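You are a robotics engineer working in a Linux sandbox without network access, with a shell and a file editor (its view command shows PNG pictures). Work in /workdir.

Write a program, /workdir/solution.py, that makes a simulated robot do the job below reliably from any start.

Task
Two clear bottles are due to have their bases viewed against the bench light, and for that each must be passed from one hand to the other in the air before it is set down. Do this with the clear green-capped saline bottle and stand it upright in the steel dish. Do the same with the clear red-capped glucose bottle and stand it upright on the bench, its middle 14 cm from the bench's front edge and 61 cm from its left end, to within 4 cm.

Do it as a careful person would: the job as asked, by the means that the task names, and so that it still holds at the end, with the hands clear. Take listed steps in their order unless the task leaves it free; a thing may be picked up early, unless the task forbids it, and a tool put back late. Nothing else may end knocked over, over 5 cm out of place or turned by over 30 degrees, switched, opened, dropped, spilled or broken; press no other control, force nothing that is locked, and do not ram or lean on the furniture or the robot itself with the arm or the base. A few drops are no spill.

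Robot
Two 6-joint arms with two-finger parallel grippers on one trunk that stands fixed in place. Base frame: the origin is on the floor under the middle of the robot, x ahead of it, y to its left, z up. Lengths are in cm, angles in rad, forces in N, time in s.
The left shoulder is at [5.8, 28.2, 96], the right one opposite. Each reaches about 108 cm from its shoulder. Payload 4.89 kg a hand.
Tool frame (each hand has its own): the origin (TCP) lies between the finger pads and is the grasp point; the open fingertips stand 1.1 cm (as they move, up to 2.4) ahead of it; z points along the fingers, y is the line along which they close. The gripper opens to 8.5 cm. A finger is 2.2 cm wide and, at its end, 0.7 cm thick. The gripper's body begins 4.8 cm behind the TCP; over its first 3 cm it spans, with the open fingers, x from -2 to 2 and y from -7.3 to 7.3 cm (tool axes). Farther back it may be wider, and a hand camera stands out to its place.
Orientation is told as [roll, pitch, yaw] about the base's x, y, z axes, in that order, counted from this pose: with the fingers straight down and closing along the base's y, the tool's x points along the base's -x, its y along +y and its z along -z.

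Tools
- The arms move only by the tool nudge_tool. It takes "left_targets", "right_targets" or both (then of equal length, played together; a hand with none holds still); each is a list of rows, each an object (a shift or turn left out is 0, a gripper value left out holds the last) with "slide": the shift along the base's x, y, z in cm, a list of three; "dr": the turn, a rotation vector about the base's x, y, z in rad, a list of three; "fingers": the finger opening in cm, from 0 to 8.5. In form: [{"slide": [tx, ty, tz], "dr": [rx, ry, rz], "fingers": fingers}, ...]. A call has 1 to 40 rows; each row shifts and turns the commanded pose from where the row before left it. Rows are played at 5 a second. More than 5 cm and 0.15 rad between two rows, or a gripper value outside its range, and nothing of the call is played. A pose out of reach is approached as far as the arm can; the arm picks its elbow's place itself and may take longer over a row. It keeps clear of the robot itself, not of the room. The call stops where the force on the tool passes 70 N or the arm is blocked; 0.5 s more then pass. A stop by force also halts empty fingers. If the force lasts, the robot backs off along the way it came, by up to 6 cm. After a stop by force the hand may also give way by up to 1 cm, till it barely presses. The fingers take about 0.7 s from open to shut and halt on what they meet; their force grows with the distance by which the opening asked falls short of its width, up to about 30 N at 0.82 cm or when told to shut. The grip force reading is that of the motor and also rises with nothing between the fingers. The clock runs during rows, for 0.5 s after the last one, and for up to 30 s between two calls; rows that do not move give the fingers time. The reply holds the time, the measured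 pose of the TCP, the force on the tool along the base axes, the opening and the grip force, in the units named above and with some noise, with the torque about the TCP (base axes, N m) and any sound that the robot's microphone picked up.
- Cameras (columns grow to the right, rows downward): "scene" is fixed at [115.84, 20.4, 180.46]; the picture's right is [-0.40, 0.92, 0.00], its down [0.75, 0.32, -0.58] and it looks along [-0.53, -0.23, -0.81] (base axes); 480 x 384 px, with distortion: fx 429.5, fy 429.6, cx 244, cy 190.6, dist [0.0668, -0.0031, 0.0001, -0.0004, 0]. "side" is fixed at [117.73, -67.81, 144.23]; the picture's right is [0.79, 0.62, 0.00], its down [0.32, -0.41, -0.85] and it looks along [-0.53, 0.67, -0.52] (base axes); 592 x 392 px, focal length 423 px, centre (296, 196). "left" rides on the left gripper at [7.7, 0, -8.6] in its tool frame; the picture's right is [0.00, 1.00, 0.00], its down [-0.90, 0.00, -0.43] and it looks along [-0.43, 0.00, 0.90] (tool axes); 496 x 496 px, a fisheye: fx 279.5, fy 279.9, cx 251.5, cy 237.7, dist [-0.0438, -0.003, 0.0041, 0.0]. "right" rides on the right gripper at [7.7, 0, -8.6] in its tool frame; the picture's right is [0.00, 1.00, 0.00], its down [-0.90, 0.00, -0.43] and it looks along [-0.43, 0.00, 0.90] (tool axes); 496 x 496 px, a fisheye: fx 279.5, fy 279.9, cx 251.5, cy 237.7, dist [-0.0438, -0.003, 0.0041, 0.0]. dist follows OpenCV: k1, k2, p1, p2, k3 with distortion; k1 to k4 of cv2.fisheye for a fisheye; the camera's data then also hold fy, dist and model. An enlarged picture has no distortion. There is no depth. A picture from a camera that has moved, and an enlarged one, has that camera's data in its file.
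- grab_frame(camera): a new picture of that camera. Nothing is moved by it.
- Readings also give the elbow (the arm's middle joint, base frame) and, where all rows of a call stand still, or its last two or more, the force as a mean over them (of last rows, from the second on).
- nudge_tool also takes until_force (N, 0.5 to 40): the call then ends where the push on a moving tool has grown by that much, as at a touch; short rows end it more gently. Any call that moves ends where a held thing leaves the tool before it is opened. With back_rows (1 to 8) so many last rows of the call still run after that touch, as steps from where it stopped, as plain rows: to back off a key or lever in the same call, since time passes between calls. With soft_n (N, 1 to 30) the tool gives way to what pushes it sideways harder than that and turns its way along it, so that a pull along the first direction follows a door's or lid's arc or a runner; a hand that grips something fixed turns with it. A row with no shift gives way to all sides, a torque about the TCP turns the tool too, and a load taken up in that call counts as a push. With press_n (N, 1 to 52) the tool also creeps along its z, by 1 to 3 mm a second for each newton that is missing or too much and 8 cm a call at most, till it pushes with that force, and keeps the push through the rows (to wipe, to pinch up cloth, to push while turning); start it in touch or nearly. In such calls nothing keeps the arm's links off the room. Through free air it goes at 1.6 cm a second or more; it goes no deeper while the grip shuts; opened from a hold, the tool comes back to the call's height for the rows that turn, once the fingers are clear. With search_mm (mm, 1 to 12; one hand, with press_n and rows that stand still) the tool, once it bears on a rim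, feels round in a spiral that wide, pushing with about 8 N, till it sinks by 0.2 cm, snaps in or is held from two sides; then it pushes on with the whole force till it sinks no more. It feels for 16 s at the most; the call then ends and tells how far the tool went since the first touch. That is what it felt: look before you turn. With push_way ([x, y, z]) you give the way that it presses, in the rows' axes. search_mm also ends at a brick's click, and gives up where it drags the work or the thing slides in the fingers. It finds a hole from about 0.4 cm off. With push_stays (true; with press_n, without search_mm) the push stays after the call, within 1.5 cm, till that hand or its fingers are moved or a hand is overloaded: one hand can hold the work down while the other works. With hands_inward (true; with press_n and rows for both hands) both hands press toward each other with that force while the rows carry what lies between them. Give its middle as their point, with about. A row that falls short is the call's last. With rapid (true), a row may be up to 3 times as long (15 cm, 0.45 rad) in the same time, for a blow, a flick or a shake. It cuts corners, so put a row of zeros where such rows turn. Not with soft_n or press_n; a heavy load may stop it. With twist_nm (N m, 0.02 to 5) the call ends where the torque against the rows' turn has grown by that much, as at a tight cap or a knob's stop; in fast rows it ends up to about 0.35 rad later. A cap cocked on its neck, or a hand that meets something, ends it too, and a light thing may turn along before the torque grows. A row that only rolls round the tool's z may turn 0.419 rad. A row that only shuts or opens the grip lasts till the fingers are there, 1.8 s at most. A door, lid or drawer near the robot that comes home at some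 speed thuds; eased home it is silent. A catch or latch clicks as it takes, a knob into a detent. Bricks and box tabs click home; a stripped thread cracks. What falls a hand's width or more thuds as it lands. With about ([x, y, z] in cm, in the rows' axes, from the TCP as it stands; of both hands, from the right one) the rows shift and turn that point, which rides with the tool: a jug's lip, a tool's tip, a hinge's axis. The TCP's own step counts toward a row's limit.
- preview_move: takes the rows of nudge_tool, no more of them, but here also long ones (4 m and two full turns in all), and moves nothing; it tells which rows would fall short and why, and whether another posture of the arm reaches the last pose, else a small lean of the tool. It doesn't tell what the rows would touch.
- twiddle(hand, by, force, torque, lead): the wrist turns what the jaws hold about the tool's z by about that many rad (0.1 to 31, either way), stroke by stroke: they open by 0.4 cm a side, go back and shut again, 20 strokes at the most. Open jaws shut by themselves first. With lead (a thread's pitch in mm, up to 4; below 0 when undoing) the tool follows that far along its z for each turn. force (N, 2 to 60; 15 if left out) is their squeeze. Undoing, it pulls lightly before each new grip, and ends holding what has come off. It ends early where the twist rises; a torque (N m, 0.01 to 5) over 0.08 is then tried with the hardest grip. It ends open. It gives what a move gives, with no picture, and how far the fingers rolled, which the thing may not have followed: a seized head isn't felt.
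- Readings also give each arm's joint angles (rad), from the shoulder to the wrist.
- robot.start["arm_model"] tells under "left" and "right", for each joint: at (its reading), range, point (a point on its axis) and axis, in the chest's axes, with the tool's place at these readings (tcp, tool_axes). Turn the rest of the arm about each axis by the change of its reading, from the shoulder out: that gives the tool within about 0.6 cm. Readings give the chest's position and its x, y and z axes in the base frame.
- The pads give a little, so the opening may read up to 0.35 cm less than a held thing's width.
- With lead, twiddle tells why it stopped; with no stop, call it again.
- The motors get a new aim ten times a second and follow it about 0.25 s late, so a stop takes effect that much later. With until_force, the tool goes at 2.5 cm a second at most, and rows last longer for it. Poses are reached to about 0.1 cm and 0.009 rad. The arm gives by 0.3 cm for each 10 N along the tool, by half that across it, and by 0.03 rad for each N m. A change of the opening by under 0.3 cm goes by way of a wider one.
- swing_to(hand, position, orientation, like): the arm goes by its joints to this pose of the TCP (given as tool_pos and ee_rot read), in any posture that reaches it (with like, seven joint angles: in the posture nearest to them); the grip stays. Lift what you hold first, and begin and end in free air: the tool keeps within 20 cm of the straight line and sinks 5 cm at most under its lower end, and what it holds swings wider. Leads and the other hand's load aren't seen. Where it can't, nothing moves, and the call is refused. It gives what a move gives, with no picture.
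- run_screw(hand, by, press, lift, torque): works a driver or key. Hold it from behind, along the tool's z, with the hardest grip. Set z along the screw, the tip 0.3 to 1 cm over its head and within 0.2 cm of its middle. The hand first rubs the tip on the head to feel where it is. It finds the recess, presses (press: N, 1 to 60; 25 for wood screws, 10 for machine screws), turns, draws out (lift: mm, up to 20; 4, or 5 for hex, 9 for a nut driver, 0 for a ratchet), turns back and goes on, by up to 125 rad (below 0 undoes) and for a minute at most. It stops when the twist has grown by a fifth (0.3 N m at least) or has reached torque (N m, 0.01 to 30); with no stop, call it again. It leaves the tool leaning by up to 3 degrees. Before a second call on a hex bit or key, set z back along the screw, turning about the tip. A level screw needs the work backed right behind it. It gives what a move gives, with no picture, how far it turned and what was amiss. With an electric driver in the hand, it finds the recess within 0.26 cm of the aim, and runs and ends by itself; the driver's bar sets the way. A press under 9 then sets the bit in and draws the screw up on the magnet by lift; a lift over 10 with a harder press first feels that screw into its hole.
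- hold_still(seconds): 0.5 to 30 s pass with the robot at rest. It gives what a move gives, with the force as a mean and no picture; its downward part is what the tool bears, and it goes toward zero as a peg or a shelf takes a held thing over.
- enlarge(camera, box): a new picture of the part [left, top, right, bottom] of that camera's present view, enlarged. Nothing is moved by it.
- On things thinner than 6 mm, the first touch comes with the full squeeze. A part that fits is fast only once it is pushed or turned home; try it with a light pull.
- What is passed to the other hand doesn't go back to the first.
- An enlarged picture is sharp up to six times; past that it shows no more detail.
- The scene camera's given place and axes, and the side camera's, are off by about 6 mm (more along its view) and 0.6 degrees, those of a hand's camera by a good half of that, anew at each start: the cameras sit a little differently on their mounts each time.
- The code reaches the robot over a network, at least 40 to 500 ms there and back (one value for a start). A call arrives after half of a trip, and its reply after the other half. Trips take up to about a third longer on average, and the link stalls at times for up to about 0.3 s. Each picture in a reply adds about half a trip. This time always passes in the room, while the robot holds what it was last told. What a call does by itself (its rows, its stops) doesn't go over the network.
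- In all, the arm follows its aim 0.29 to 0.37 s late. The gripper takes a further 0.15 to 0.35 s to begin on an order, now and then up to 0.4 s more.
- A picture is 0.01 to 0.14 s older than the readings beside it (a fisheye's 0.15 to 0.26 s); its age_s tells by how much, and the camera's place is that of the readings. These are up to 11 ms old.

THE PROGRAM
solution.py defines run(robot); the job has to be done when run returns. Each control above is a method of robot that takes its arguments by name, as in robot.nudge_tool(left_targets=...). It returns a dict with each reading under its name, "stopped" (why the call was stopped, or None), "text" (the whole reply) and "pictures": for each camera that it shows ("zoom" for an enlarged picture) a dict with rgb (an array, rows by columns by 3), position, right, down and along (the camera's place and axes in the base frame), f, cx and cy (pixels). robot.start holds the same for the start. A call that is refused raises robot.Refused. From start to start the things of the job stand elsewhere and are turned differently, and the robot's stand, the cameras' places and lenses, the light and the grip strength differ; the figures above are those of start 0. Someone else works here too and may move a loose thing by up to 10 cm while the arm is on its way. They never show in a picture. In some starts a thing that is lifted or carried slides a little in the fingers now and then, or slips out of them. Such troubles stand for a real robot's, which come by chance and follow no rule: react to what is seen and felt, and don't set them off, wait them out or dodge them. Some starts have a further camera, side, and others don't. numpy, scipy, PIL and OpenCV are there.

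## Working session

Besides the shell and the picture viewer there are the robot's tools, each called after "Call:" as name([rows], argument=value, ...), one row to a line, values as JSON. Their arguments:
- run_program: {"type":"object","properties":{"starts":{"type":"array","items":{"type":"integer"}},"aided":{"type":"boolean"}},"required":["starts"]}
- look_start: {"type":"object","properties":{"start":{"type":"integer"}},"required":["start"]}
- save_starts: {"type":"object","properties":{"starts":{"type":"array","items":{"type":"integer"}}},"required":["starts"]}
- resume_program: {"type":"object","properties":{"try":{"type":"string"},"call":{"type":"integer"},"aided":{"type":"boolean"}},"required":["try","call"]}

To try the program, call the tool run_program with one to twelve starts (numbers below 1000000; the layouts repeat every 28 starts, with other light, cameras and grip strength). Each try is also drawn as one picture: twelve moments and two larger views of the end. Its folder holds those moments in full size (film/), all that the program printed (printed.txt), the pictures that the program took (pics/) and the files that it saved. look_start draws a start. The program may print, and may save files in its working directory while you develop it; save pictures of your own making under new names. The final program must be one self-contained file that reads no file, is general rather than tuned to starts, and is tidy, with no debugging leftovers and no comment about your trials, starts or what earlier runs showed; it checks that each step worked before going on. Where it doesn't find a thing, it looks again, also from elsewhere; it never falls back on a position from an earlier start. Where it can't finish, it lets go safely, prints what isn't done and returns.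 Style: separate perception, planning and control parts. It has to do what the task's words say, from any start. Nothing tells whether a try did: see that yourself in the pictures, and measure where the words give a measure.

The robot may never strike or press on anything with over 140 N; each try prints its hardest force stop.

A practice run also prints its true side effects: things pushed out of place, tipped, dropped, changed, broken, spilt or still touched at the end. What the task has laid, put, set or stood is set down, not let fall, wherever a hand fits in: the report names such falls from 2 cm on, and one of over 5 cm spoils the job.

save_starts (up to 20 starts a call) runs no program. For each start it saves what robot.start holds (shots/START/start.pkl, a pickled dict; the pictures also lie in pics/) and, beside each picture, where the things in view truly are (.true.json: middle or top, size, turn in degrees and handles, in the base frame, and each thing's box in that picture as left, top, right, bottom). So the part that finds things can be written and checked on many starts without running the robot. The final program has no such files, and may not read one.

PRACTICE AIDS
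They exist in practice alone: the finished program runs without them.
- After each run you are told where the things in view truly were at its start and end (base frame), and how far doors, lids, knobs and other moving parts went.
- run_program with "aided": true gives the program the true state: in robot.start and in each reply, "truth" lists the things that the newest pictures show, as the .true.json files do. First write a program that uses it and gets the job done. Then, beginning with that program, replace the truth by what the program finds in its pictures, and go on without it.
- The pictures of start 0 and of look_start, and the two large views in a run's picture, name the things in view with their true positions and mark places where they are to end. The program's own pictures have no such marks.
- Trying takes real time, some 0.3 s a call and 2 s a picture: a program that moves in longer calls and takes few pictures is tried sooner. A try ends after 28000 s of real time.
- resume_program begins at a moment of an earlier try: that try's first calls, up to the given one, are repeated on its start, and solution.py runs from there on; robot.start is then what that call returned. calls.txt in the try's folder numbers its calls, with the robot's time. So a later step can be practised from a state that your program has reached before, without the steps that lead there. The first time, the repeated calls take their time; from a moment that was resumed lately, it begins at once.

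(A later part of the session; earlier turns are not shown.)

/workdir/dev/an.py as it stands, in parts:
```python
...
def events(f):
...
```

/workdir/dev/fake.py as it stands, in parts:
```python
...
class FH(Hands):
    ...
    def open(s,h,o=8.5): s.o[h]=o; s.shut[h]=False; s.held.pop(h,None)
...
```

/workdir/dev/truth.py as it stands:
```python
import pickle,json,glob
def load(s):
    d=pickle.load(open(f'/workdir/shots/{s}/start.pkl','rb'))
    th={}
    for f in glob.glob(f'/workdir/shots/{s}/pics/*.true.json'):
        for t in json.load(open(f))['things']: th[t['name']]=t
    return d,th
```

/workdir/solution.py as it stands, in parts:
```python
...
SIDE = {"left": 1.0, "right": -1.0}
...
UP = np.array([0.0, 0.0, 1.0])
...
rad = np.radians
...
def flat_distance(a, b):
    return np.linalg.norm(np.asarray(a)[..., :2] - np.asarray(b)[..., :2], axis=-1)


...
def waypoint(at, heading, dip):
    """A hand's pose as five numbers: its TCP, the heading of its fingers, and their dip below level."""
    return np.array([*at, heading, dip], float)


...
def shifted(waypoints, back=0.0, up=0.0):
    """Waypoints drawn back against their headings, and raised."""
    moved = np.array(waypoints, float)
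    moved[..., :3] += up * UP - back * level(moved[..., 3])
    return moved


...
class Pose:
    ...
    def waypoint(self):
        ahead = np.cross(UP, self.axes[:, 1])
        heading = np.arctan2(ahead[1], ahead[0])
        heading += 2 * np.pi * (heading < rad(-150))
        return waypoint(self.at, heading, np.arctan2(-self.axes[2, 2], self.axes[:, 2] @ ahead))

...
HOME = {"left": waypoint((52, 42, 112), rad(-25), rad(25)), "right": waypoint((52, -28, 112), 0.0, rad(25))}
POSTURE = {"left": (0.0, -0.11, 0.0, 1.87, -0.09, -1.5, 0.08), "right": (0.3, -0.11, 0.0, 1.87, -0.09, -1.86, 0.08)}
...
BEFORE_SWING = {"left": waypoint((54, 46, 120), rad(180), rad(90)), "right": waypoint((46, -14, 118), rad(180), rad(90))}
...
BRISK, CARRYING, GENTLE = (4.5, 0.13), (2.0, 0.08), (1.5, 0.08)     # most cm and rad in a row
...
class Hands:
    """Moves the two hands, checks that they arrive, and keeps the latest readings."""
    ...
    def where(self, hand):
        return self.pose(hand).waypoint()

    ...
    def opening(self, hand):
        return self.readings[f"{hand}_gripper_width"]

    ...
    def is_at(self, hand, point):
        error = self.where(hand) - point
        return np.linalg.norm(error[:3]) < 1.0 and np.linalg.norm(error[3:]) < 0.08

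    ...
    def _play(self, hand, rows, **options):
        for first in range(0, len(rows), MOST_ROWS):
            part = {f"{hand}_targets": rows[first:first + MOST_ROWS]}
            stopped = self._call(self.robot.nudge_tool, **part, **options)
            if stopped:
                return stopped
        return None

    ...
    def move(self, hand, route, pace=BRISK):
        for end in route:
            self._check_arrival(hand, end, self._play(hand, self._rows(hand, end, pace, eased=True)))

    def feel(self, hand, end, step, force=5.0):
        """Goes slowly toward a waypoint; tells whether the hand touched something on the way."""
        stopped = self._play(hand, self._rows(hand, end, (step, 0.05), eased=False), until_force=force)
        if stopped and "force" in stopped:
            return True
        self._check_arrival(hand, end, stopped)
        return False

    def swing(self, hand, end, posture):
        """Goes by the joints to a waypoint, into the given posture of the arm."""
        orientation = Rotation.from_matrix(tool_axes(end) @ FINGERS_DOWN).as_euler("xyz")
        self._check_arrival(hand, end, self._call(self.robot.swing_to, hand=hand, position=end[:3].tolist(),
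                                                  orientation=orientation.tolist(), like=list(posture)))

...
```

```bash
cd /workdir && cat src/p1b_dish.py src/p1c_bench.py; cat dev/harness.py; cat dev/e_drop.py; ls runs | tail -60
```

```text
@dataclass
class Dish:
    """The middle of the dish's floor and the heading of its long side."""
    at: np.ndarray
    heading: float

    def beyond_rim(self, points):
        """How far points lie outside the rim, lengthwise and crosswise."""
        sides = level(self.heading + np.array([0.0, np.pi / 2]))
        return np.abs((points - self.at) @ sides.T) - np.array(DISH_SIZE) / 2

    def room_around(self, foot):
        """How much flat floor is left beside a bottle that stands here."""
        return float(-self.beyond_rim(foot).max() - DISH_WALL - BOTTLE_RADIUS)

    def distance(self, points):
        above = points[..., 2:] - (self.at[2] - DISH_FLOOR + DISH_RIM)
        return np.linalg.norm(np.maximum(np.concatenate([self.beyond_rim(points), above], axis=-1), 0), axis=-1)


def edge_directions(view, grid):
    """Edges on a level grid as complex numbers: size 0 to 1, angle twice that of their normal."""
    top = view.sample(view.log_brightness(), grid)
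    gradient = (cv2.Sobel(top, cv2.CV_32F, 0, 1) + 1j * cv2.Sobel(top, cv2.CV_32F, 1, 0)) / 8
    seen = ndimage.binary_erosion(view.shows(grid), iterations=2)
    return seen * gradient ** 2 / (np.abs(gradient) ** 2 + 0.025 ** 2)


def match_dish(view, middle, reach, headings, rings, blur):
    """The dish within reach (along x and y) of middle whose rings best follow the edges, and its score."""
    step, pad = 0.25, 68
    span = np.asarray(reach) + pad * step
    layers = []
    for inset, height, weight in rings:
        grid = level_grid(middle[0] + span[0] * np.array([-1, 1]), middle[1] + span[1] * np.array([-1, 1]),
                          middle[2] - DISH_FLOOR + height, step)
        edges = ndimage.gaussian_filter(edge_directions(view, grid), blur)
        layers.append((np.array(DISH_SIZE) / 2 - inset, weight * edges))
    places = grid[pad:-pad, pad:-pad, :2]
    rows, columns = places.shape[:2]
    best, best_score = None, -np.inf
    for heading in headings:
        sides = np.zeros((2, 2, rows, columns), np.float32)
        for (half, edges), k in itertools.product(layers, (0, 1)):
            normal, along = heading + k * np.pi / 2, heading + (1 - k) * np.pi / 2
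            agreement = (edges * np.exp(-2j * normal)).real.astype(np.float32)
            line = np.outer(np.linspace(-1, 1, 12) * (half[1 - k] - 2.0), level(along))
            for side, sign in enumerate((-1.0, 1.0)):
                for i, j in np.rint((line + sign * half[k] * level(normal))[:, :2] / step).astype(int) + pad:
                    sides[k, side] += agreement[i:i + rows, j:j + columns] / len(line)
        score = np.tensordot([0.3, 0.3, 0.25, 0.15], np.sort(sides.reshape(4, rows, columns), axis=0), axes=1)
        index = np.unravel_index(np.argmax(score), score.shape)
        if score[index] > best_score:
            best, best_score = Dish(np.append(places[index], middle[2]), heading), float(score[index])
    return best, best_score


def locate_dish(views, middle, reach, least_score):
    """The dish near middle (at the height of its floor), or None. A hand's camera counts double."""
    dishes, scores, weights = [], [], []
    for view in views.values():
        rough, _ = match_dish(view, middle, reach, rad(np.arange(0.0, 180.0, 3.0)), [(0.6, 1.3, 1.0)], 2.0)
        headings = rough.heading + rad(np.arange(-4.0, 4.1))
        dish, score = match_dish(view, rough.at, (3.0, 3.0), headings, DISH_RINGS, 0.8)
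        dishes.append(dish)
        scores.append(score)
        weights.append(max(score - 0.25, 0.0) * (2.0 if view.fisheye else 1.0))
    if max(scores) < least_score:
        return None
    best, places = dishes[np.argmax(weights)], np.array([dish.at for dish in dishes])
    return Dish(np.average(places, axis=0, weights=weights * (flat_distance(places, best.at) < 2.5)), best.heading)


def dish_support(views, dish):
    """How well the views together show a dish at this very place."""
    headings = dish.heading + rad(np.array([-2.0, 0.0, 2.0]))
    return sum(match_dish(view, dish.at, (1.1, 1.1), headings, DISH_RINGS, 0.8)[1] for view in views.values())


@dataclass
class Bench:
    """The front left corner of the bench's top, the line on which it was sighted, and the heading inward."""
    corner: np.ndarray
    sight: np.ndarray
    heading: float

    @property
    def height(self):
        return float(self.corner[2])

    @height.setter
    def height(self, height):
        self.corner = self.corner + self.sight * (height - self.height) / self.sight[2]

    @property
    def axes(self):
        """Rows: inward from the front edge, along it from the left end, and up."""
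        return np.array([level(self.heading), level(self.heading - np.pi / 2), UP])

    def point(self, from_front, from_left, above=0.0):
        return self.corner + np.array([from_front, from_left, above]) @ self.axes

    def measure(self, points):
        """How far points are from the front edge, from the left end, and above the top."""
        return (points - self.corner) @ self.axes.T


def locate_bench(view):
    """The bench, by the corner where its grey steel ends against the coloured floor; or None.

    One view gives only the line of sight to the corner: the height is a first guess. From in front
    of the bench its lower shelf passes for its edge, so only a sighting from above it counts.
    """
    rgb = cv2.GaussianBlur(view.rgb.astype(np.float32), (0, 0), 0.8)
    saturation = np.ptp(rgb, axis=2) / (rgb.max(axis=2) + 10.0)
    step, gap, front_cells, end_cells = 0.25, 2, 120, 80
    square = level_grid((-25.0, 45.0), (-45.0, 30.0), -38.0, step)

    def match(heading):
        grid = view.position + square @ turn(heading * UP).T
        top = view.sample(saturation, grid)
        seen = ndimage.minimum_filter(view.shows(grid), 2 * gap + 1)
        front, end = (seen * np.tanh((np.roll(top, shift, axis) - np.roll(top, -shift, axis)) / 0.25)
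                      for shift, axis in ((gap, 0), (-gap, 1)))
        front = cv2.blur(front, (front_cells, 1), anchor=(front_cells - 1, 0), borderType=cv2.BORDER_CONSTANT)
        end = cv2.blur(end, (1, end_cells), anchor=(0, 0), borderType=cv2.BORDER_CONSTANT)
        score = np.sqrt(np.maximum(front, 0) * np.maximum(end, 0))
        index = np.unravel_index(np.argmax(score), score.shape)
        return float(score[index]), heading, tuple(grid[index])

    _, heading, _ = max(map(match, rad(np.arange(-12.0, 12.1, 2.0))))
    score, heading, corner = max(map(match, heading + rad(np.arange(-1.2, 1.3, 0.4))))
    bench = Bench(np.array(corner), unit(corner - view.position), heading)
    return bench if score > 0.45 and bench.measure(view.position)[0] > -2.0 else None


# ---- development harness (not part of the final program) ----
import pickle, time, traceback
_run = run
HIDE_SIDE = False
class _Spy:
    def __init__(s, robot): s.r, s.start, s.Refused, s.log = robot, robot.start, robot.Refused, []
    def __getattr__(s, name):
        def call(**k):
            where = [f.name for f in traceback.extract_stack()[:-1] if f.name not in ('_call', '_play', 'run', '<module>', 'do', '_picture', '<dictcomp>', 'look')][-4:]
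            try: o = getattr(s.r, name)(**k)
            except Exception as e:
                s.log.append((name, k, where, {'error': str(e)})); raise
            s.log.append((name, k, where, {a: (b if a != 'pictures' else {c: {x: y for x, y in p.items() if x != 'rgb'} for c, p in b.items()}) for a, b in o.items()}))
            return o
        return call
def run(robot):
    spy = _Spy(robot)
    if HIDE_SIDE and int(robot.start['pictures']['scene']['rgb'].sum()) % 2:
        spy.start = {**robot.start, 'pictures': {k: v for k, v in robot.start['pictures'].items() if k != 'side'}}
    init = Job.__init__
    def keep(self, r): init(self, r); spy.job = self
    Job.__init__ = keep
    try: _run(spy)
    finally:
        j = spy.job
        pickle.dump(dict(log=spy.log, start={k: v for k, v in robot.start.items() if k != 'pictures'}, offsets=j.cameras.offsets,
                         bench=j.bench and (j.bench.corner, j.bench.heading), dish=j.dish and (j.dish.at, j.dish.heading),
                         feet=[b.foot for b in j.bottles]), open('log.pkl', 'wb'))

import pickle
CONFIGS = [(15, 6.0), (0, 6.0), (15, 2.0), (0, 2.0)]
def run(robot):
    H = Hands(robot); events = []; rng = np.random.default_rng(int(robot.start['pictures']['scene']['rgb'].sum()))
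    H.move("right", [BEFORE_SWING["right"]]); H.swing("right", HOME["right"], POSTURE["right"])
    H.move("left", [BEFORE_SWING["left"]]); H.swing("left", HOME["left"], POSTURE["left"])
    def thing(name, look=False):
        if look or not [t for t in H.readings.get('truth', []) if t['name'] == name]:
            for cam in ('scene', 'left', 'right'):
                r = [t for t in robot.grab_frame(camera=cam)['truth'] if t['name'] == name]
                if r: return r[0]
        return [t for t in H.readings['truth'] if t['name'] == name][0]
    cycles = 0
    for hand, name, heading in (("left", "glucose bottle", rad(-25)), ("right", "saline bottle", rad(25))):
        try:
            home = np.array(thing(name, True)['centre']) - 8 * UP; fresh = True
            H.open(hand, 6.2)
            for n in range(30):
                dip, h = CONFIGS[rng.integers(len(CONFIGS))]
                foot = np.array(thing(name)['centre']) - 8 * UP
                hold = waypoint(foot + 14.9 * UP, heading, rad(dip))
                H.move(hand, ([shifted(hold, 10, 1)] if fresh else []) + [hold], CARRYING); fresh = False
                H.close(hand); cycles += 1
                a = waypoint(home + (14.9 + h) * UP, heading, rad(dip)); b = a + [0, 8 * SIDE[hand], 0, 0, 0]
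                legs = [shifted(hold, up=h), b, a, b, a]; slipped = False
                for k, leg in enumerate(legs):
                    before = H.where(hand)
                    try: H.move(hand, [leg], CARRYING)
                    except Trouble: pass
                    if H.opening(hand) < 3.3:
                        H._play(hand, [{}] * 8)
                        t = thing(name, True); d = np.array(t['centre']) - H.where(hand)[:3]
                        events.append((hand, dip, h, k, round(float(d @ level(np.array(heading))), 1), round(float(np.array(t['centre'])[0] - before[0]), 1), t['tilt'], t['centre'], before[:3].round(1).tolist(), H.where(hand)[:3].round(1).tolist()))
                        slipped = True; break
                if slipped:
                    H.move(hand, [shifted(H.where(hand), 10, 3)], CARRYING); H.open(hand, 6.2); fresh = True
                    if events[-1][6] > 20: break
                    continue
                H.feel(hand, shifted(H.where(hand), up=-h - 1.5), 0.5); H.open(hand, 6.2)
            H.move(hand, [shifted(H.where(hand), 10, 4), HOME[hand]])
        except Exception as e:
            print(hand, 'error', repr(e)[:80]); break
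    pickle.dump((cycles, events), open('drop.pkl', 'wb'))
    print(cycles, len(events))
010_start33
010_start34
010_start35
010_start36
010_start38
010_start39
010_start40
011_start30
011_start31
011_start35
011_start41
011_start42
011_start43
011_start44
011_start45
011_start46
011_start47
011_start48
011_start49
012_start50
012_start51
012_start52
012_start53
012_start54
012_start55
012_start56
012_start57
012_start60
012_start62
012_start64
012_start65
013_start101
013_start102
013_start103
013_start104
013_start105
013_start106
013_start107
013_start108
013_start109
013_start110
013_start111
013_start112
014_start66
014_start67
014_start68
014_start69
014_start71
014_start72
014_start74
014_start76
014_start78
015_start105
015_start29
015_start50
015_start52
015_start53
015_start66
015_start71
015_start74
```

```bash
cd /workdir && cat dev/an.py; cat dev/inject.py; cat dev/score.py; cat dev/fake.py
```

```text
import sys,glob,pickle,numpy as np
from scipy.spatial.transform import Rotation
np.set_printoptions(precision=1,suppress=True,linewidth=200)
def R_of(st,h): return Rotation.from_euler('xyz',st[h+'_ee_rot']).as_matrix()@np.diag([-1.,1,-1])
def trace(f,lo=0,hi=999):
    L=pickle.load(open(f,'rb'))
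    for i,(name,k,where,o) in enumerate(L['log'],1):
        if not lo<=i<=hi or name=='grab_frame': continue
        s=f"{i} {'>'.join(w for w in where[-2:])} {name[:5]} {k.get('camera','')}"
        if 'time' in o and 'left_tool_pos' in o:
            h='left' if 'left_targets' in k or k.get('hand')=='left' else 'right'
            s+=f"t{o['time']:.1f} {h[0]} {np.array(o[h+'_tool_pos'])} F{np.array(o[h+'_contact_force'])} w{o[h+'_gripper_width']} {(o['stopped'] or '')[:70]}"
        if 'error' in o: s+=o['error']
        for t in o.get('truth',[]):
            if t['name'] in('saline bottle','glucose bottle') and name!='grab_frame': s+=f" {t['name'][0]}{np.array(t['centre'])}t{t['tilt']}"
        print(s)
def events(f):
    L=pickle.load(open(f,'rb'));st=L['start'];last={};out=[];F=0
    for i,(name,k,where,o) in enumerate(L['log'],1):
        if 'left_tool_pos' in o:
            st=o;F=max(F,*[np.linalg.norm(o[h+'_contact_force']) for h in('left','right')])
            for l in o['text'].split('\n'):
                if any(w in l for w in('thud','reach','short','blocked','left the')): out.append(f'{i} {where[-2:]} {l[:90]}')
        for t in o.get('truth',[]):
            if t['name'] not in('saline bottle','glucose bottle','steel dish'): continue
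            c=np.array(t['centre']);n=t['name']
            held=[h for h in('left','right') if st[h+'_grip_force']>10 and st[h+'_gripper_width']>1.5 and 'bottle' in n and np.linalg.norm(c-st[h+'_tool_pos'])<12]
            cur={h:(c-st[h+'_tool_pos'])@R_of(st,h) for h in held} or {'free':c}
            for h,v in cur.items():
                if h in last.get(n,{}) and np.linalg.norm(v-last[n][h])>(0.45 if h!='free' else 0.6): out.append(f"{i} {where[-2:]} {n[:3]} {h} d{v-last[n][h]} c{c} tilt{t['tilt']}")
            last[n]=cur
    print(f.split('/')[-2],f'Fmax {F:.0f}',*['\n    '+x for x in out[:14]])
if __name__=='__main__':
    if len(sys.argv)>2: trace(f'/workdir/runs/{sys.argv[1]}/log.pkl',*map(int,sys.argv[2:]))
    else:
        for f in sorted(glob.glob(f'/workdir/runs/{sys.argv[1]}*/log.pkl')): events(f)

# ---- fault injection (development only) ----
_run2 = run
def run(robot):
    rng = np.random.default_rng(int(robot.start['pictures']['scene']['rgb'].sum()))
    def off(lo=6, hi=10): return rng.uniform(lo, hi) * level(np.array(rng.uniform(0, 6.28)))
    mode = int(rng.integers(3)); done = set()
    pick, set_down, moved, grasp = Job.pick, Job.set_down, Job.dish_has_moved, Job.grasp
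    def bad_pick(self, bottle, *a):
        if bottle.name not in done:
            done.add(bottle.name)
            while True:
                d = off()
                if 4 < self.bench.measure(bottle.foot + d)[0] < 17 and d[1] * (1 if bottle.into_dish else -1) > -4: break
            print('INJECT', bottle.name, d.round(1)); bottle.foot = bottle.foot + d
        return pick(self, bottle, *a)
    blind = [0]
    def bad_set_down(self, bottle):
        if bottle.into_dish and 'dish' not in done:
            done.add('dish')
            d = off(3, 10)
            if mode == 0: d = rng.choice([-1, 1]) * rng.uniform(3.5, 7) * level(np.array(self.dish.heading + np.pi / 2)); blind[0] = 2
            print('INJECT dish', d.round(1), 'blind', blind[0]); self.dish = Dish(self.dish.at + d, self.dish.heading)
        return set_down(self, bottle)
    def bad_moved(self, *a):
        if blind[0]: blind[0] -= 1; return False
        r = moved(self, *a)
        if r: print('dish seen moved', self.dish.at.round(1))
        return r
    Job.pick, Job.set_down, Job.dish_has_moved = bad_pick, bad_set_down, bad_moved
    _run2(robot)
import sys,glob,pickle,numpy as np
sys.path.insert(0,'/workdir/dev')
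from data import T
np.set_printoptions(precision=1,suppress=True,linewidth=200)
for f in sorted(glob.glob(f'/workdir/runs/{sys.argv[1]}*/log.pkl')):
    L=pickle.load(open(f,'rb'));th=T(L['start'].get('truth',[]));th0=dict(th);mv={}
    for n,k,w,o in L['log']:
        for name,t in T(o.get('truth',[])).items():
            if 'centre' in t and name in th0 and name not in('saline bottle','glucose bottle','flip cap') and np.linalg.norm(np.subtract(t['centre'],th0[name]['centre']))>0.5: mv[name]=np.subtract(t['centre'],th0[name]['centre'])
            th0.setdefault(name,t); th[name]=t
    b=th['steel bench']['top']
    print(f.split('/')[-2],'corner err',L['bench'][0]-[b[0]-43.5,b[1]+90.5,90],round(np.degrees(L['bench'][1]),1),'dish',L['dish'][0][:2]-th['steel dish']['centre'][:2],list(L['offsets'])[3:],mv)
"""Kinematic dry runs of the real Job logic with truth for perception."""
import sys,glob,os,io,contextlib,time
sys.path.insert(0,'/workdir/dev')
from data import *
import truth as TR
lib()
np.set_printoptions(precision=1,suppress=True,linewidth=200)
class FH(Hands):
    def __init__(s,job): s.j=job; s.w={h:HOME[h].copy() for h in HANDS}; s.o=dict.fromkeys(HANDS,8.5); s.shut=dict.fromkeys(HANDS,False); s.held={}; s.least=(99,''); s.dist=0
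    def pose(s,h): return Pose(s.w[h][:3].copy(),tool_axes(s.w[h]))
    def where(s,h): return s.w[h].copy()
    def joints(s,h): return s.j.arms[h].solve(s.w[h][None])[0][0]
    def opening(s,h): return s.o[h]
    def move(s,h,route,pace=None):
        for e in route:
            e=e.copy(); j=s.j; way=np.linspace(s.w[h],e,12)
            balls=[bottle_balls(f) for n,f in j.true.items() if n!=j.active]
            m=Space(j.arms[h],j.bench,j.dish,np.vstack(balls)).margins(way).min()
            s.least=min(s.least,(round(m,1),sys._getframe(2).f_code.co_name+':'+j.active[:1]+h[0]))
            if h in s.held: j.true[s.held[h]]=j.true[s.held[h]]+e[:3]-s.w[h][:3]; s.dist+=np.linalg.norm(e[:3]-s.w[h][:3])
            s.w[h]=e
    def feel(s,h,end,step,force=5):
        if h in s.held: s.move(h,[shifted(s.w[h],up=90.2-s.j.true[s.held[h]][2])]); return True
        s.move(h,[end]); return False
    def open(s,h,o=8.5): s.o[h]=o; s.shut[h]=False; s.held.pop(h,None)
    def close(s,h): s.shut[h]=True; s.held[h]=s.j.active; s.o[h]=6.7 if s.w[h][2]-s.j.true[s.j.active][2]<10 else 3.7
class FJ(Job):
    def __init__(s,start,bench,dish,true):
        s.arms={h:Arm(start,h) for h in HANDS}; s.hands=FH(s); s.true=true; s.B,s.D=bench,dish
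        s.bottles=[Bottle("saline bottle","green",taker="right",into_dish=True),Bottle("glucose bottle","red",taker="left",into_dish=False)]
        s.cameras=type('C',(),{'fixed':[]}); s.active='saline bottle'
    def survey(s):
        s.bench,s.dish=s.B,s.D
        for b in s.bottles: b.foot=s.true[b.name].copy()
    def find_bottle(s,b): b.foot=s.true[b.name].copy()
    def deliver(s,b): s.active=b.name; Job.deliver(s,b)
    def find_dish(s): pass
    def dish_has_moved(s,c=None): return False
    def cap_near(s,b,*a): return s.true[b.name]+CAP_MIDDLE*UP
def case(seed,moved):
    st,th=TR.load(seed%28); rng=np.random.default_rng(seed); top=th['steel bench']['top']
    bench=Bench(np.array([top[0]-43.5,top[1]+90.5,90.]),-UP,0.)
    for _ in range(200):
        P={n:np.array([*th[n]['centre'][:2],90.]) for n in('saline bottle','glucose bottle','steel dish')}
        who=list(P)[seed//28%3]
        if moved: P[who]+=rng.uniform(5,10)*level(np.array(rng.uniform(0,6.28)))
        dish=Dish(P['steel dish']+0.4*UP,rad(th['steel dish']['yaw']+90))
        f=[P['saline bottle'],P['glucose bottle']]
        if all(4<bench.measure(p)[0]<23 and dish.distance(p)>4.5 for p in f) and flat_distance(*f)>9 and 7<bench.measure(dish.at)[0]<21: break
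    P.pop('steel dish'); P0={k:v.copy() for k,v in P.items()}
    j=FJ(st,bench,dish,P); out=io.StringIO()
    with contextlib.redirect_stdout(out):
        try: j.do()
        except Trouble as t: print(t)
    lines=list(dict.fromkeys(out.getvalue().strip().split('\n')))
    return all(b.placed for b in j.bottles),j.hands.least,j.hands.dist,f"{who[:3] if moved else ''} corner{bench.corner[:2]} s{P0['saline bottle'][:2]} g{P0['glucose bottle'][:2]} d{dish.at[:2]} "+' | '.join(l.replace('Starting over with the ','').replace('there is no safe way to ','no:') for l in lines[:2])[:90]
if __name__=='__main__':
    import multiprocessing as mp
    moved=int(sys.argv[1]); N=int(sys.argv[2]); t=time.time()
    with mp.Pool(2) as p: R=p.starmap(case,[(s,moved) for s in range(N)])
    print('ok',sum(r[0] for r in R),'of',N,'least pct',np.percentile([r[1][0] for r in R],[0,10,25,50]),'carry',np.mean([r[2] for r in R]).round(),f'{time.time()-t:.0f}s')
    for s,r in enumerate(R):
        if not r[0] or r[1][0]<float(sys.argv[3]) or not r[3].endswith('] '): print(s,r[0],float(r[1][0]),r[1][1],r[3])
```

```bash
cd /workdir && python3 dev/an.py 014_start66 2>&1 | head -20; python3 dev/an.py 014_start71 2>&1 | head -20; ls runs/014_start66 runs/014_start66/film | head -40; head -c 1500 runs/014_start66/printed.txt
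```

```text
014_start66 Fmax 5 
    63 ['carry', 'move'] stopped in row 11 (right hand): the held thing left the tool; the commanded pose is now th
014_start71 Fmax 5 
    50 ['carry', 'move'] sal left d[-3.7 -0.   0.4] c[ 72.6  -6.4 101.3] tilt0 
    98 ['carry', 'move'] sal right d[-0.6 -0.   0.2] c[ 70.3 -26.3 102.2] tilt0 
    151 ['carry', 'move'] glu right d[-2.4  0.   0.3] c[ 75.7  14.  102.4] tilt0 
    196 ['carry', 'move'] stopped in row 13 (left hand): the held thing left the tool; the commanded pose is now the
runs/014_start66:
calls.txt
film
film.png
log.pkl
pics
printed.txt
solution.py

runs/014_start66/film:
00_0s.png
01_51s.png
02_118s.png
03_147s.png
04_182s.png
05_200s.png
06_219s.png
07_233s.png
08_245s.png
09_252s.png
10_259s.png
11_265s.png
INJECT saline bottle [-3.3  5.3  0. ]
Starting over with the saline bottle: the saline bottle has been moved.
INJECT dish [-2.9 -9.   0. ] blind 0
dish seen moved [ 75.6 -33.6  90.6]
Starting over with the saline bottle: the right hand did not get there (stopped in row 11 (right hand): the held thing left the tool; the commanded pose is now the measured one).
Starting over with the saline bottle: there is no safe way to reach the bottle's place.
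Starting over with the saline bottle: there is no safe way to reach the bottle's place.
Starting over with the saline bottle: there is no safe way to reach the bottle's place.
Starting over with the saline bottle: there is no safe way to reach the bottle's place.
Starting over with the saline bottle: there is no safe way to reach the bottle's place.
Starting over with the saline bottle: there is no safe way to reach the bottle's place.
Starting over with the saline bottle: there is no safe way to reach the bottle's place.
Starting over with the saline bottle: there is no safe way to reach the bottle's place.
Starting over with the saline bottle: there is no safe way to reach the bottle's place.
Starting over with the saline bottle: there is no safe way to reach the bottle's place.
Starting over with the saline bottle: there is no safe way to reach the bottle's place.
Starting over with the saline bottle: there is no safe way to reach the bottle's place.
Starting over with the saline bottle: there is no safe way to reach the bottle's p
```

```bash
cd /workdir && python3 dev/an.py 014_start66 45 80 2>&1 | cut -c1-230 | head -30; echo; python3 dev/an.py 014_start71 180 210 2>&1 | cut -c1-230| head -30
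python3 - <<'E' 2>&1 | head -40
import pickle,numpy as np
np.set_printoptions(precision=2,suppress=True,linewidth=200)
for r,i in(('014_start66',63),('014_start71',196)):
    L=pickle.load(open(f'runs/{r}/log.pkl','rb'))['log']
    n,k,w,o=L[i-1]
    h='left' if 'left_targets' in k else 'right'
    rows=k[h+'_targets']
    print(r,len(rows),np.sum([x['slide'] for x in rows],0),np.sum([x['dr'] for x in rows],0),o[h+'_ee_rot'])
    print(o['text'][:700])
    print([t for t in o['truth'] if 'bottle' in t['name'] and t['tilt']>10][:1])
E
```

```text
45 carry>move nudge t75.2 l [ 79.4  -3.8 103.8] F[-0.1  0.  -3.9] w6.7  s[ 79.3  -3.7 104.9]t0 g[81.5 14.  98. ]t0
47 hand_over>open nudge t78.0 r [ 52. -28. 112.] F[-1.2 -0.8  0.5] w6.24  s[ 79.3  -3.7 104.9]t0 g[81.5 14.  98. ]t0
48 travel>move nudge t82.0 r [ 75.3 -12.3 111.8] F[-0.6  0.3  0.7] w6.24  s[ 79.3  -3.7 104.9]t0 g[81.5 14.  98. ]t0
51 hand_over>feel nudge t88.7 r [ 79.2  -3.7 111.7] F[-0.9 -0.6 -0.4] w6.24  s[ 79.3  -3.7 104.9]t0 g[81.5 14.  98. ]t0
53 grasp>close nudge t91.8 r [ 79.3  -3.7 111.8] F[ 0.3 -0.1  0.6] w3.76  s[ 79.4  -3.7 104.9]t0 g[81.5 14.  98. ]t0
55 hand_over>open nudge t94.5 l [ 79.5  -3.8 103.8] F[-0.3 -0.1  1.4] w8.51  s[ 79.3  -3.7 104.8]t0 g[81.5 14.  98. ]t0
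57 draw_back>move nudge t98.5 l [ 70.8   4.5 105.5] F[0.9 0.5 0.3] w8.51  s[ 79.3  -3.7 104.8]t0 g[81.5 14.  98. ]t0
58 go_home>move nudge t100.1 l [ 70.9   4.5 110.9] F[-0.6 -0.1  0.3] w8.51  s[ 79.3  -3.7 104.8]t0 g[81.5 14.  98. ]t0
59 travel>move nudge t104.2 l [ 52.   42.  112.1] F[-0.1  0.   0. ] w8.51  s[ 79.3  -3.7 104.8]t0 g[81.5 14.  98. ]t0
63 carry>move nudge t109.7 r [ 78.  -12.9 111.1] F[-1.3 -0.7  0.3] w0.0 stopped in row 11 (right hand): the held thing left the tool; the comm s[85.4  2.2 93.4]t90 g[81.5 14.  98. ]t0
64 clear_hands>move nudge t112.0 r [ 78.1 -12.8 117.1] F[ 0.  -0.4 -0.2] w0.0  s[85.4  2.2 93.4]t90 g[81.5 14.  98. ]t0
65 draw_back>move nudge t115.3 r [ 69.7 -21.3 120.2] F[-0.5 -0.5  0.7] w0.0  s[85.4  2.2 93.4]t90 g[81.5 14.  98. ]t0
66 travel>move nudge t118.5 r [ 52.  -28.1 112. ] F[-0.3  0.4 -0.1] w0.0  s[85.4  2.2 93.4]t90 g[81.5 14.  98. ]t0
67 go_home>open nudge t121.1 r [ 52.  -28.1 112. ] F[ 0.6 -0.4 -0.2] w8.53  s[85.4  2.2 93.4]t90 g[81.5 14.  98. ]t0

180 carry>move nudge t281.3 r [ 75.4  14.  104.1] F[ 0.2  0.5 -4. ] w6.72  s[ 70.3 -26.4  98.4]t0 g[ 75.5  14.1 105.1]t0
182 hand_over>open nudge t284.1 l [ 52.2  42.  112.1] F[ 0.   0.1 -0.8] w6.24  s[ 70.3 -26.4  98.4]t0 g[ 75.5  14.1 105.1]t0
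183 travel>move nudge t287.2 l [ 70.1  21.8 112. ] F[ 0.2  0.  -0.2] w6.24  s[ 70.3 -26.4  98.4]t0 g[ 75.5  14.1 105.1]t0
186 hand_over>feel nudge t293.8 l [ 75.5  14.3 112. ] F[0.1 0.3 0.4] w6.24  s[ 70.3 -26.4  98.4]t0 g[ 75.5  14.1 105.1]t0
188 grasp>close nudge t296.7 l [ 75.5  14.3 112. ] F[-0.7 -1.7  0.8] w3.72  s[ 70.3 -26.4  98.4]t0 g[ 75.5  14.1 105.1]t1
190 hand_over>open nudge t299.7 r [ 75.5  14.  104.1] F[ 0.2  0.3 -0.5] w8.54  s[ 70.3 -26.4  98.4]t0 g[ 75.6  14.1 105.1]t1
192 draw_back>move nudge t303.7 r [ 68.4   4.3 105.8] F[ 0.3 -1.  -0.6] w8.54  s[ 70.3 -26.4  98.4]t0 g[ 75.6  14.1 105.1]t1
193 go_home>move nudge t305.4 r [ 68.5   4.2 111. ] F[ 0.2 -0.5 -0.3] w8.54  s[ 70.3 -26.4  98.4]t0 g[ 75.6  14.1 105.1]t1
194 travel>move nudge t309.3 r [ 51.9 -27.9 111.9] F[ 0.7  0.9 -0.3] w8.54  s[ 70.3 -26.4  98.4]t0 g[ 75.6  14.1 105.1]t1
196 carry>move nudge t313.5 l [ 74.6  28.4 110. ] F[-1.1  0.   0.3] w0.0 stopped in row 13 (left hand): the held thing left the tool; the comma s[ 70.3 -26.4  98.4]t0 g[85.4 18.4 93.4]t90
197 clear_hands>move nudge t315.8 l [ 74.6  28.2 116. ] F[-0.5  0.4 -0.1] w0.0  s[ 70.3 -26.4  98.4]t0 g[85.4 18.4 93.4]t90
198 draw_back>move nudge t319.1 l [ 63.3  32.6 119.2] F[ 0.3 -0.3  0.1] w0.0  s[ 70.3 -26.4  98.4]t0 g[85.4 18.4 93.4]t90
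199 travel>move nudge t321.7 l [ 52.   41.9 112. ] F[-0.4 -1.2 -0.2] w0.0  s[ 70.3 -26.4  98.4]t0 g[85.4 18.4 93.4]t90
200 go_home>open nudge t324.4 l [ 52.   41.9 112. ] F[-0.3  0.3 -0.1] w8.46  s[ 70.3 -26.4  98.4]t0 g[85.4 18.4 93.4]t90
014_start66 24 [ -3.84 -29.95  -2.13] [ 0.    0.   -1.08] [-0.009, 1.314, -2.362]
time: 109.7
left_tool_pos: [51.93, 41.92, 112.11]
left_ee_rot: [-0.014, 1.135, 2.689]
left_contact_force: [0.4, -0.8, 0.3]
left_wrist_torque: [0.0, 0.03, 0.04]
left_gripper_width: 8.51
left_grip_force: 0.0
left_joint angles: [-0.846, -0.117, 0.0, 1.965, -0.745, -0.517, -0.965]
left_elbow: [3.15, 38.09, 138.09]
right_tool_pos: [78.04, -12.87, 111.09]
right_ee_rot: [-0.009, 1.314, -2.362]
right_contact_force: [-1.3, -0.7, 0.3]
right_wrist_torque: [-0.03, -0.04, -0.02]
right_gripper_width: 0.0
right_grip_force: 30.7
right_joint angles: [-0.016, 0.499, 0.0, 1.246, -0.188, -0.799, -0.255]
right_elbow: [26.41, -41.52, 133.31]
right joints allow a turn about the tool's z of: [3.316, -2.793]
chest p
[{'name': 'saline bottle', 'centre': [85.4, 2.2, 93.4], 'size': [6.8, 6.8, 16.0], 'yaw': -37.0, 'tilt': 90, 'foot_top_z': [88.6, 98.1]}]
014_start71 17 [-1.38 19.6  -2.88] [ 0.   -0.    0.82] [-0.002, 1.309, 2.79]
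time: 313.5
left_tool_pos: [74.62, 28.45, 109.95]
left_ee_rot: [-0.002, 1.309, 2.79]
left_contact_force: [-1.1, 0.0, 0.3]
left_wrist_torque: [0.0, 0.0, 0.02]
left_gripper_width: 0.0
left_grip_force: 25.5
left_joint angles: [-0.171, 0.25, 0.0, 1.618, -0.003, -1.072, -0.147]
left_elbow: [16.28, 43.26, 137.21]
right_tool_pos: [51.9, -27.92, 111.92]
right_ee_rot: [-0.016, 1.133, 3.133]
right_contact_force: [-0.4, 0.5, 0.0]
right_wrist_torque: [0.04, 0.02, 0.0]
right_gripper_width: 8.54
right_grip_force: 0.1
right_joint angles: [0.021, -0.243, 0.0, 1.967, -0.284, -1.583, 0.012]
right_elbow: [-4.16, -41.58, 137.2]
left joints allow a turn about the tool's z of: [2.793, -3.142]
```

```bash
cd /workdir && python3 - <<'E' 2>&1 | head -60
import pickle,glob
for f in sorted(glob.glob('runs/015*/drop.pkl')):
    c,ev=pickle.load(open(f,'rb'))
    print(f.split('/')[1],c,[(e[0][0],e[1],e[2],e[3],e[6]) for e in ev])
E
for f in runs/015*/calls.txt; do tail -1 $f | cut -c1-80; done; ls -la --time-style=full-iso runs/014_start78/calls.txt runs/015_*/calls.txt | cut -c30-; grep -l "held thing left" runs/01[0-3]*/printed.txt runs/00*/printed.txt runs/014*/printed.txt
```

```text
015_start105 31 [('l', 15, 2.0, 4, 90), ('r', 15, 6.0, 0, 0), ('r', 15, 6.0, 0, 0)]
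015_start29 14 [('l', 15, 6.0, 1, 0), ('l', 15, 6.0, 3, 0), ('l', 0, 6.0, 1, 0), ('l', 0, 2.0, 1, 16)]
015_start50 8 [('l', 0, 6.0, 1, 0), ('l', 15, 2.0, 2, 27)]
015_start52 57 [('l', 15, 6.0, 2, 0), ('l', 15, 6.0, 3, 0), ('l', 0, 6.0, 1, 0), ('l', 15, 6.0, 4, 0), ('l', 0, 6.0, 1, 0), ('l', 0, 6.0, 1, 0), ('l', 0, 2.0, 4, 21), ('r', 0, 6.0, 2, 0), ('r', 0, 6.0, 2, 0), ('r', 15, 6.0, 3, 0), ('r', 15, 6.0, 3, 0), ('r', 0, 6.0, 1, 0), ('r', 0, 6.0, 1, 0)]
015_start53 19 [('l', 15, 6.0, 1, 0), ('l', 15, 6.0, 0, 0), ('l', 0, 2.0, 1, 12)]
015_start66 3 [('l', 0, 2.0, 1, 15)]
015_start71 28 [('l', 15, 6.0, 1, 0), ('l', 15, 2.0, 4, 90), ('r', 0, 6.0, 2, 0), ('r', 0, 2.0, 1, 14)]
015_start74 32 [('l', 0, 6.0, 1, 0), ('l', 0, 2.0, 4, 22), ('r', 15, 6.0, 4, 0), ('r', 15, 6.0, 3, 0), ('r', 15, 6.0, 4, 0), ('r', 15, 6.0, 0, 0)]
293 645.3 s nudge_tool
133 268.1 s nudge_tool
78 167.2 s nudge_tool
540 1072.6 s nudge_tool
175 371.5 s nudge_tool
32 84.2 s nudge_tool
265 653.8 s nudge_tool
311 640.0 s nudge_tool
9 1970-01-01 00:00:00.000000000 +0000 runs/014_start78/calls.txt
3 1970-01-01 00:00:00.000000000 +0000 runs/015_start105/calls.txt
8 1970-01-01 00:00:00.000000000 +0000 runs/015_start29/calls.txt
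7 1970-01-01 00:00:00.000000000 +0000 runs/015_start50/calls.txt
7 1970-01-01 00:00:00.000000000 +0000 runs/015_start52/calls.txt
5 1970-01-01 00:00:00.000000000 +0000 runs/015_start53/calls.txt
6 1970-01-01 00:00:00.000000000 +0000 runs/015_start66/calls.txt
2 1970-01-01 00:00:00.000000000 +0000 runs/015_start71/calls.txt
1 1970-01-01 00:00:00.000000000 +0000 runs/015_start74/calls.txt
runs/010_start29/printed.txt
runs/012_start53/printed.txt
runs/006_start1/printed.txt
runs/007_start25/printed.txt
runs/009_start19/printed.txt
runs/014_start66/printed.txt
runs/014_start71/printed.txt
runs/014_start74/printed.txt
```

```bash
cd /workdir && python3 - <<'E' 2>&1 | head -60
import pickle,glob,numpy as np
np.set_printoptions(precision=1,suppress=True,linewidth=200)
for r in '010_start29 012_start53 006_start1 007_start25 009_start19 014_start66 014_start71 014_start74'.split():
    try: L=pickle.load(open(f'runs/{r}/log.pkl','rb'))['log']
    except Exception as e: print(r,'nolog'); continue
    prev=None
    for i,(n,k,w,o) in enumerate(L):
        if o.get('stopped') and 'left the tool' in o['stopped']:
            h='left' if 'left_targets' in k else 'right'
            rows=k[h+'_targets']
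            t=[(t['name'][0],t['centre'],t['tilt']) for t in o.get('truth',[]) if t['name'] in('saline bottle','glucose bottle')]
            print(r,i+1,h[0],'w',prev[h+'_gripper_width'],'F',prev[h+'_grip_force'],o['stopped'][8:18],len(rows),np.sum([x['slide'] for x in rows],0),'from',np.array(prev[h+'_tool_pos']),round((np.degrees(prev[h+'_ee_rot'][2])+360)%360-180),'to',np.array(o[h+'_tool_pos']),round((np.degrees(o[h+'_ee_rot'][2])+360)%360-180),t)
        if 'left_tool_pos' in o: prev=o
E
```

```text
010_start29 127 l w 3.64 F 22.6 in row 10  16 [-1.2 18.1 -2.6] from [ 80.4  10.6 111.8] -54 to [ 79.8  20.3 110.5] -31 [('s', [76.6, -43.6, 98.4], 0), ('g', [80.4, 13.5, 98.0], 0)]
012_start53 50 r w 3.7 F 31.8 in row 22  34 [ -3.8 -43.1  -2.1] from [ 79.5  -4.3 111.9] 64 to [ 77.1 -31.5 110.7] 0 [('s', [77.8, -23.3, 98.0], 0), ('g', [79.7, 16.3, 98.0], 0)]
006_start1 nolog
007_start25 nolog
009_start19 35 l w 6.66 F 25.5 in row 7 ( 7 [0. 0. 7.] from [81.9 -9.9 96.9] -29 to [ 82.  -10.  103.9] -28 [('s', [82.2, -10.1, 98.0], 0), ('g', [78.7, 9.5, 98.0], 0)]
014_start66 63 r w 3.67 F 40.9 in row 11  24 [ -3.8 -30.   -2.1] from [ 79.3  -3.7 111.7] 64 to [ 78.  -12.9 111.1] 45 [('s', [85.4, 2.2, 93.4], 90), ('g', [81.5, 14.0, 98.0], 0)]
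014_start71 196 l w 3.72 F 44.4 in row 13  17 [-1.4 19.6 -2.9] from [ 75.5  14.3 111.9] -53 to [ 74.6  28.4 110. ] -20 [('s', [70.3, -26.4, 98.4], 0), ('g', [85.4, 18.4, 93.4], 90)]
014_start74 90 r w 3.66 F 35.4 in row 5 ( 5 [0.  0.  4.5] from [ 77.2 -35.5 105.5] -17 to [ 77.2 -35.6 109.8] -15 [('s', [77.3, -35.5, 98.4], 0), ('g', [85.1, 20.2, 98.0], 0)]
014_start74 202 l w 3.73 F 36.1 in row 18  19 [ 2.5 18.6 -2.7] from [ 81.1  20.4 111.8] -54 to [ 83.5  37.8 109.5] -5 [('s', [80.9, -33.8, 98.4], 0), ('g', [82.9, 32.7, 98.0], 0)]
```

```bash
cd /workdir && cp solution.py dev/solution_v013_clean.py && cat > dev/mkres.py <<'E'
import sys,pickle
run,i,variant=sys.argv[1],int(sys.argv[2]),sys.argv[3]
n,k,w,o=pickle.load(open(f'/workdir/runs/{run}/log.pkl','rb'))['log'][i-1]
open('/workdir/solution.py','w').write(f'''
import numpy as np
K={k!r}
def run(robot):
    key=list(K)[0]; h=key.split('_')[0]; rows=K[key]
    {variant}
    o=robot.nudge_tool(**{{key:rows}})
    print(o['stopped'],o[h+'_tool_pos'],o[h+'_gripper_width'],o[h+'_grip_force'],[(t['centre'],t['tilt']) for t in o['truth'] if t['name'] in('saline bottle','glucose bottle')])
''')
E
python3 dev/mkres.py 014_start66 63 pass; sed -n 58,66p runs/014_start66/calls.txt
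```

```text
58 100.1 s nudge_tool
59 104.2 s nudge_tool
60 104.6 s grab_frame
61 105.3 s grab_frame
62 105.9 s grab_frame
63 109.7 s nudge_tool
64 112.0 s nudge_tool
65 115.3 s nudge_tool
66 118.5 s nudge_tool
```

Call:
resume_program(try="014_start66", call=62, aided=true)

```text
start 66: the program ran to its end; ended at 109 s after 1 calls; force stops 0; side effects: none; picture: runs/016_start66/film.png
truly, at the start (base frame, cm): saline bottle middle [79.3, -3.7, 98.0], turned -72.0 degrees; steel dish middle [75.3, -33.7, 91.0], turned -144.0 degrees; glucose bottle middle [81.5, 14.0, 98.0], turned 62.0 degrees; steel bench top [108.5, 4.5, 90.0], turned -90.0 degrees
truly, at the end (base frame, cm): saline bottle middle [78.9, -6.4, 98.0], turned -93.0 degrees; steel dish middle [75.3, -33.7, 91.0], turned -144.0 degrees; glucose bottle middle [81.5, 14.0, 98.0], turned 62.0 degrees; steel bench top [108.5, 4.5, 90.0], turned -90.0 degrees; wetted ampicillin vial middle [95.5, -13.0, 93.2], turned -100.0 degrees; wetted cefazolin vial middle [95.5, -8.0, 93.2], turned -102.0 degrees; blue vial rack middle [98.0, -13.0, 91.0], turned -90.0 degrees; wetted meropenem vial middle [100.5, -13.0, 93.2], turned -110.0 degrees; wetted vancomycin vial middle [100.5, -8.0, 93.2], turned -74.0 degrees; right bench drawer middle [83.6, -20.3, 77.2], slid to 0.0 (shut 0.0, open 40.0); flip cap middle [112.5, -13.0, 96.3], turned -79.0 degrees; flip cap middle [112.5, -8.0, 96.3], turned -85.0 degrees; dry ampicillin vial middle [112.5, -13.0, 93.2], turned -79.0 degrees; dry cefazolin vial middle [112.5, -8.0, 93.2], turned -85.0 degrees; flip cap middle [117.5, -13.0, 96.3], turned -112.0 degrees; white vial rack middle [115.0, -13.0, 91.0], turned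 -90.0 degrees
truly, parts that move: left bench drawer slides from 0 (shut) to 400 (open) mm: 0 at the start, 0 to 0 on the way, 0 at the end; right bench drawer slides from 0 (shut) to 400 (open) mm: 0 at the start, 0 to 0 on the way, 0 at the end
stopped in row 11 (right hand): the held thing left the tool; the commanded pose is now the measured one [78.07, -12.95, 111.06] 0.01 33.1 [([78.9, -6.4, 98.0], 0), ([81.5, 14.0, 98.0], 0)]
```

```bash
cd /workdir && cat > dev/e_drop2.py <<'E'

import pickle
CONFIGS = [(0.0, 0.0), (0.0, 2.8), (0.9, 0.0)]   # depth, asked opening
def run(robot):
    H = Hands(robot); events = []; rng = np.random.default_rng(int(robot.start['pictures']['scene']['rgb'].sum()))
    H.move("right", [BEFORE_SWING["right"]]); H.swing("right", HOME["right"], POSTURE["right"])
    H.move("left", [BEFORE_SWING["left"]]); H.swing("left", HOME["left"], POSTURE["left"])
    def thing(name, look=False):
        if look or not [t for t in H.readings.get('truth', []) if t['name'] == name]:
            for cam in ('scene', 'left', 'right'):
                r = [t for t in robot.grab_frame(camera=cam)['truth'] if t['name'] == name]
                if r: return r[0]
        return [t for t in H.readings['truth'] if t['name'] == name][0]
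    cycles = 0
    for hand, name, N in (("left", "glucose bottle", 45), ("right", "saline bottle", 25)):
        try:
            s = SIDE[hand]
            home = np.array(thing(name, True)['centre']) - 8 * UP; fresh = True
            home[0] = min(home[0], 79)
            pa, pb = (home, home + [0, 19, 0]) if hand == 'left' else (home + [0, 9, 0], home + [0, -5, 0])
            ha, hb = -s * rad(54), -s * rad(10)
            H.open(hand, 6.2)
            for n in range(N):
                depth, ask = CONFIGS[rng.integers(len(CONFIGS))]
                foot = np.array(thing(name)['centre']) - 8 * UP
                hg = ha if flat_distance(foot, pa) < 3 and not fresh else (ha + hb) / 2
                W = lambda p, h, up: shifted(waypoint(p + (14.9 + up) * UP, h, rad(15)), -depth)
                hold = W(foot, hg, 0)
                H.move(hand, ([shifted(hold, 10, 1)] if fresh else []) + [hold], CARRYING); fresh = False
                H._play(hand, [{"fingers": ask}] * 4); cycles += 1; force = H.readings[hand + '_grip_force']
                yaw0 = thing(name)['yaw']
                legs = [W(foot, hg, 7), W(pa, ha, 7), W(pb, hb, 4.5), W(pa, ha, 7)]; slipped = False
                for k, leg in enumerate(legs):
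                    before = H.where(hand)
                    if H.is_at(hand, leg): continue
                    why = None
                    try: H.move(hand, [leg], CARRYING)
                    except Trouble as t: why = str(t)
                    if H.opening(hand) < 3.3:
                        H._play(hand, [{}] * 8)
                        t = thing(name, True)
                        events.append(dict(hand=hand, depth=depth, ask=ask, leg=k, force=force, why=why, tilt=t['tilt'], yaw=t['yaw'] - yaw0, c=t['centre'], before=before, after=H.where(hand), end=leg, h0=hg))
                        slipped = True; break
                if slipped:
                    H.move(hand, [shifted(H.where(hand), 8, 3)], CARRYING); H.open(hand, 6.2); fresh = True
                    if events[-1]['tilt'] > 20: break
                    continue
                H.move(hand, [shifted(H.where(hand), up=-4.5)], CARRYING)
                H.feel(hand, shifted(H.where(hand), up=-4), 0.5); H.open(hand, 6.2)
            H.move(hand, [shifted(H.where(hand), 10, 4), HOME[hand]])
        except Exception as e:
            print(hand, 'error', repr(e)[:80]); break
    pickle.dump((cycles, events), open('drop.pkl', 'wb'))
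    print(cycles, len(events))
E
cat src/p*.py dev/e_drop2.py > solution.py
```

```text
(no output)
```

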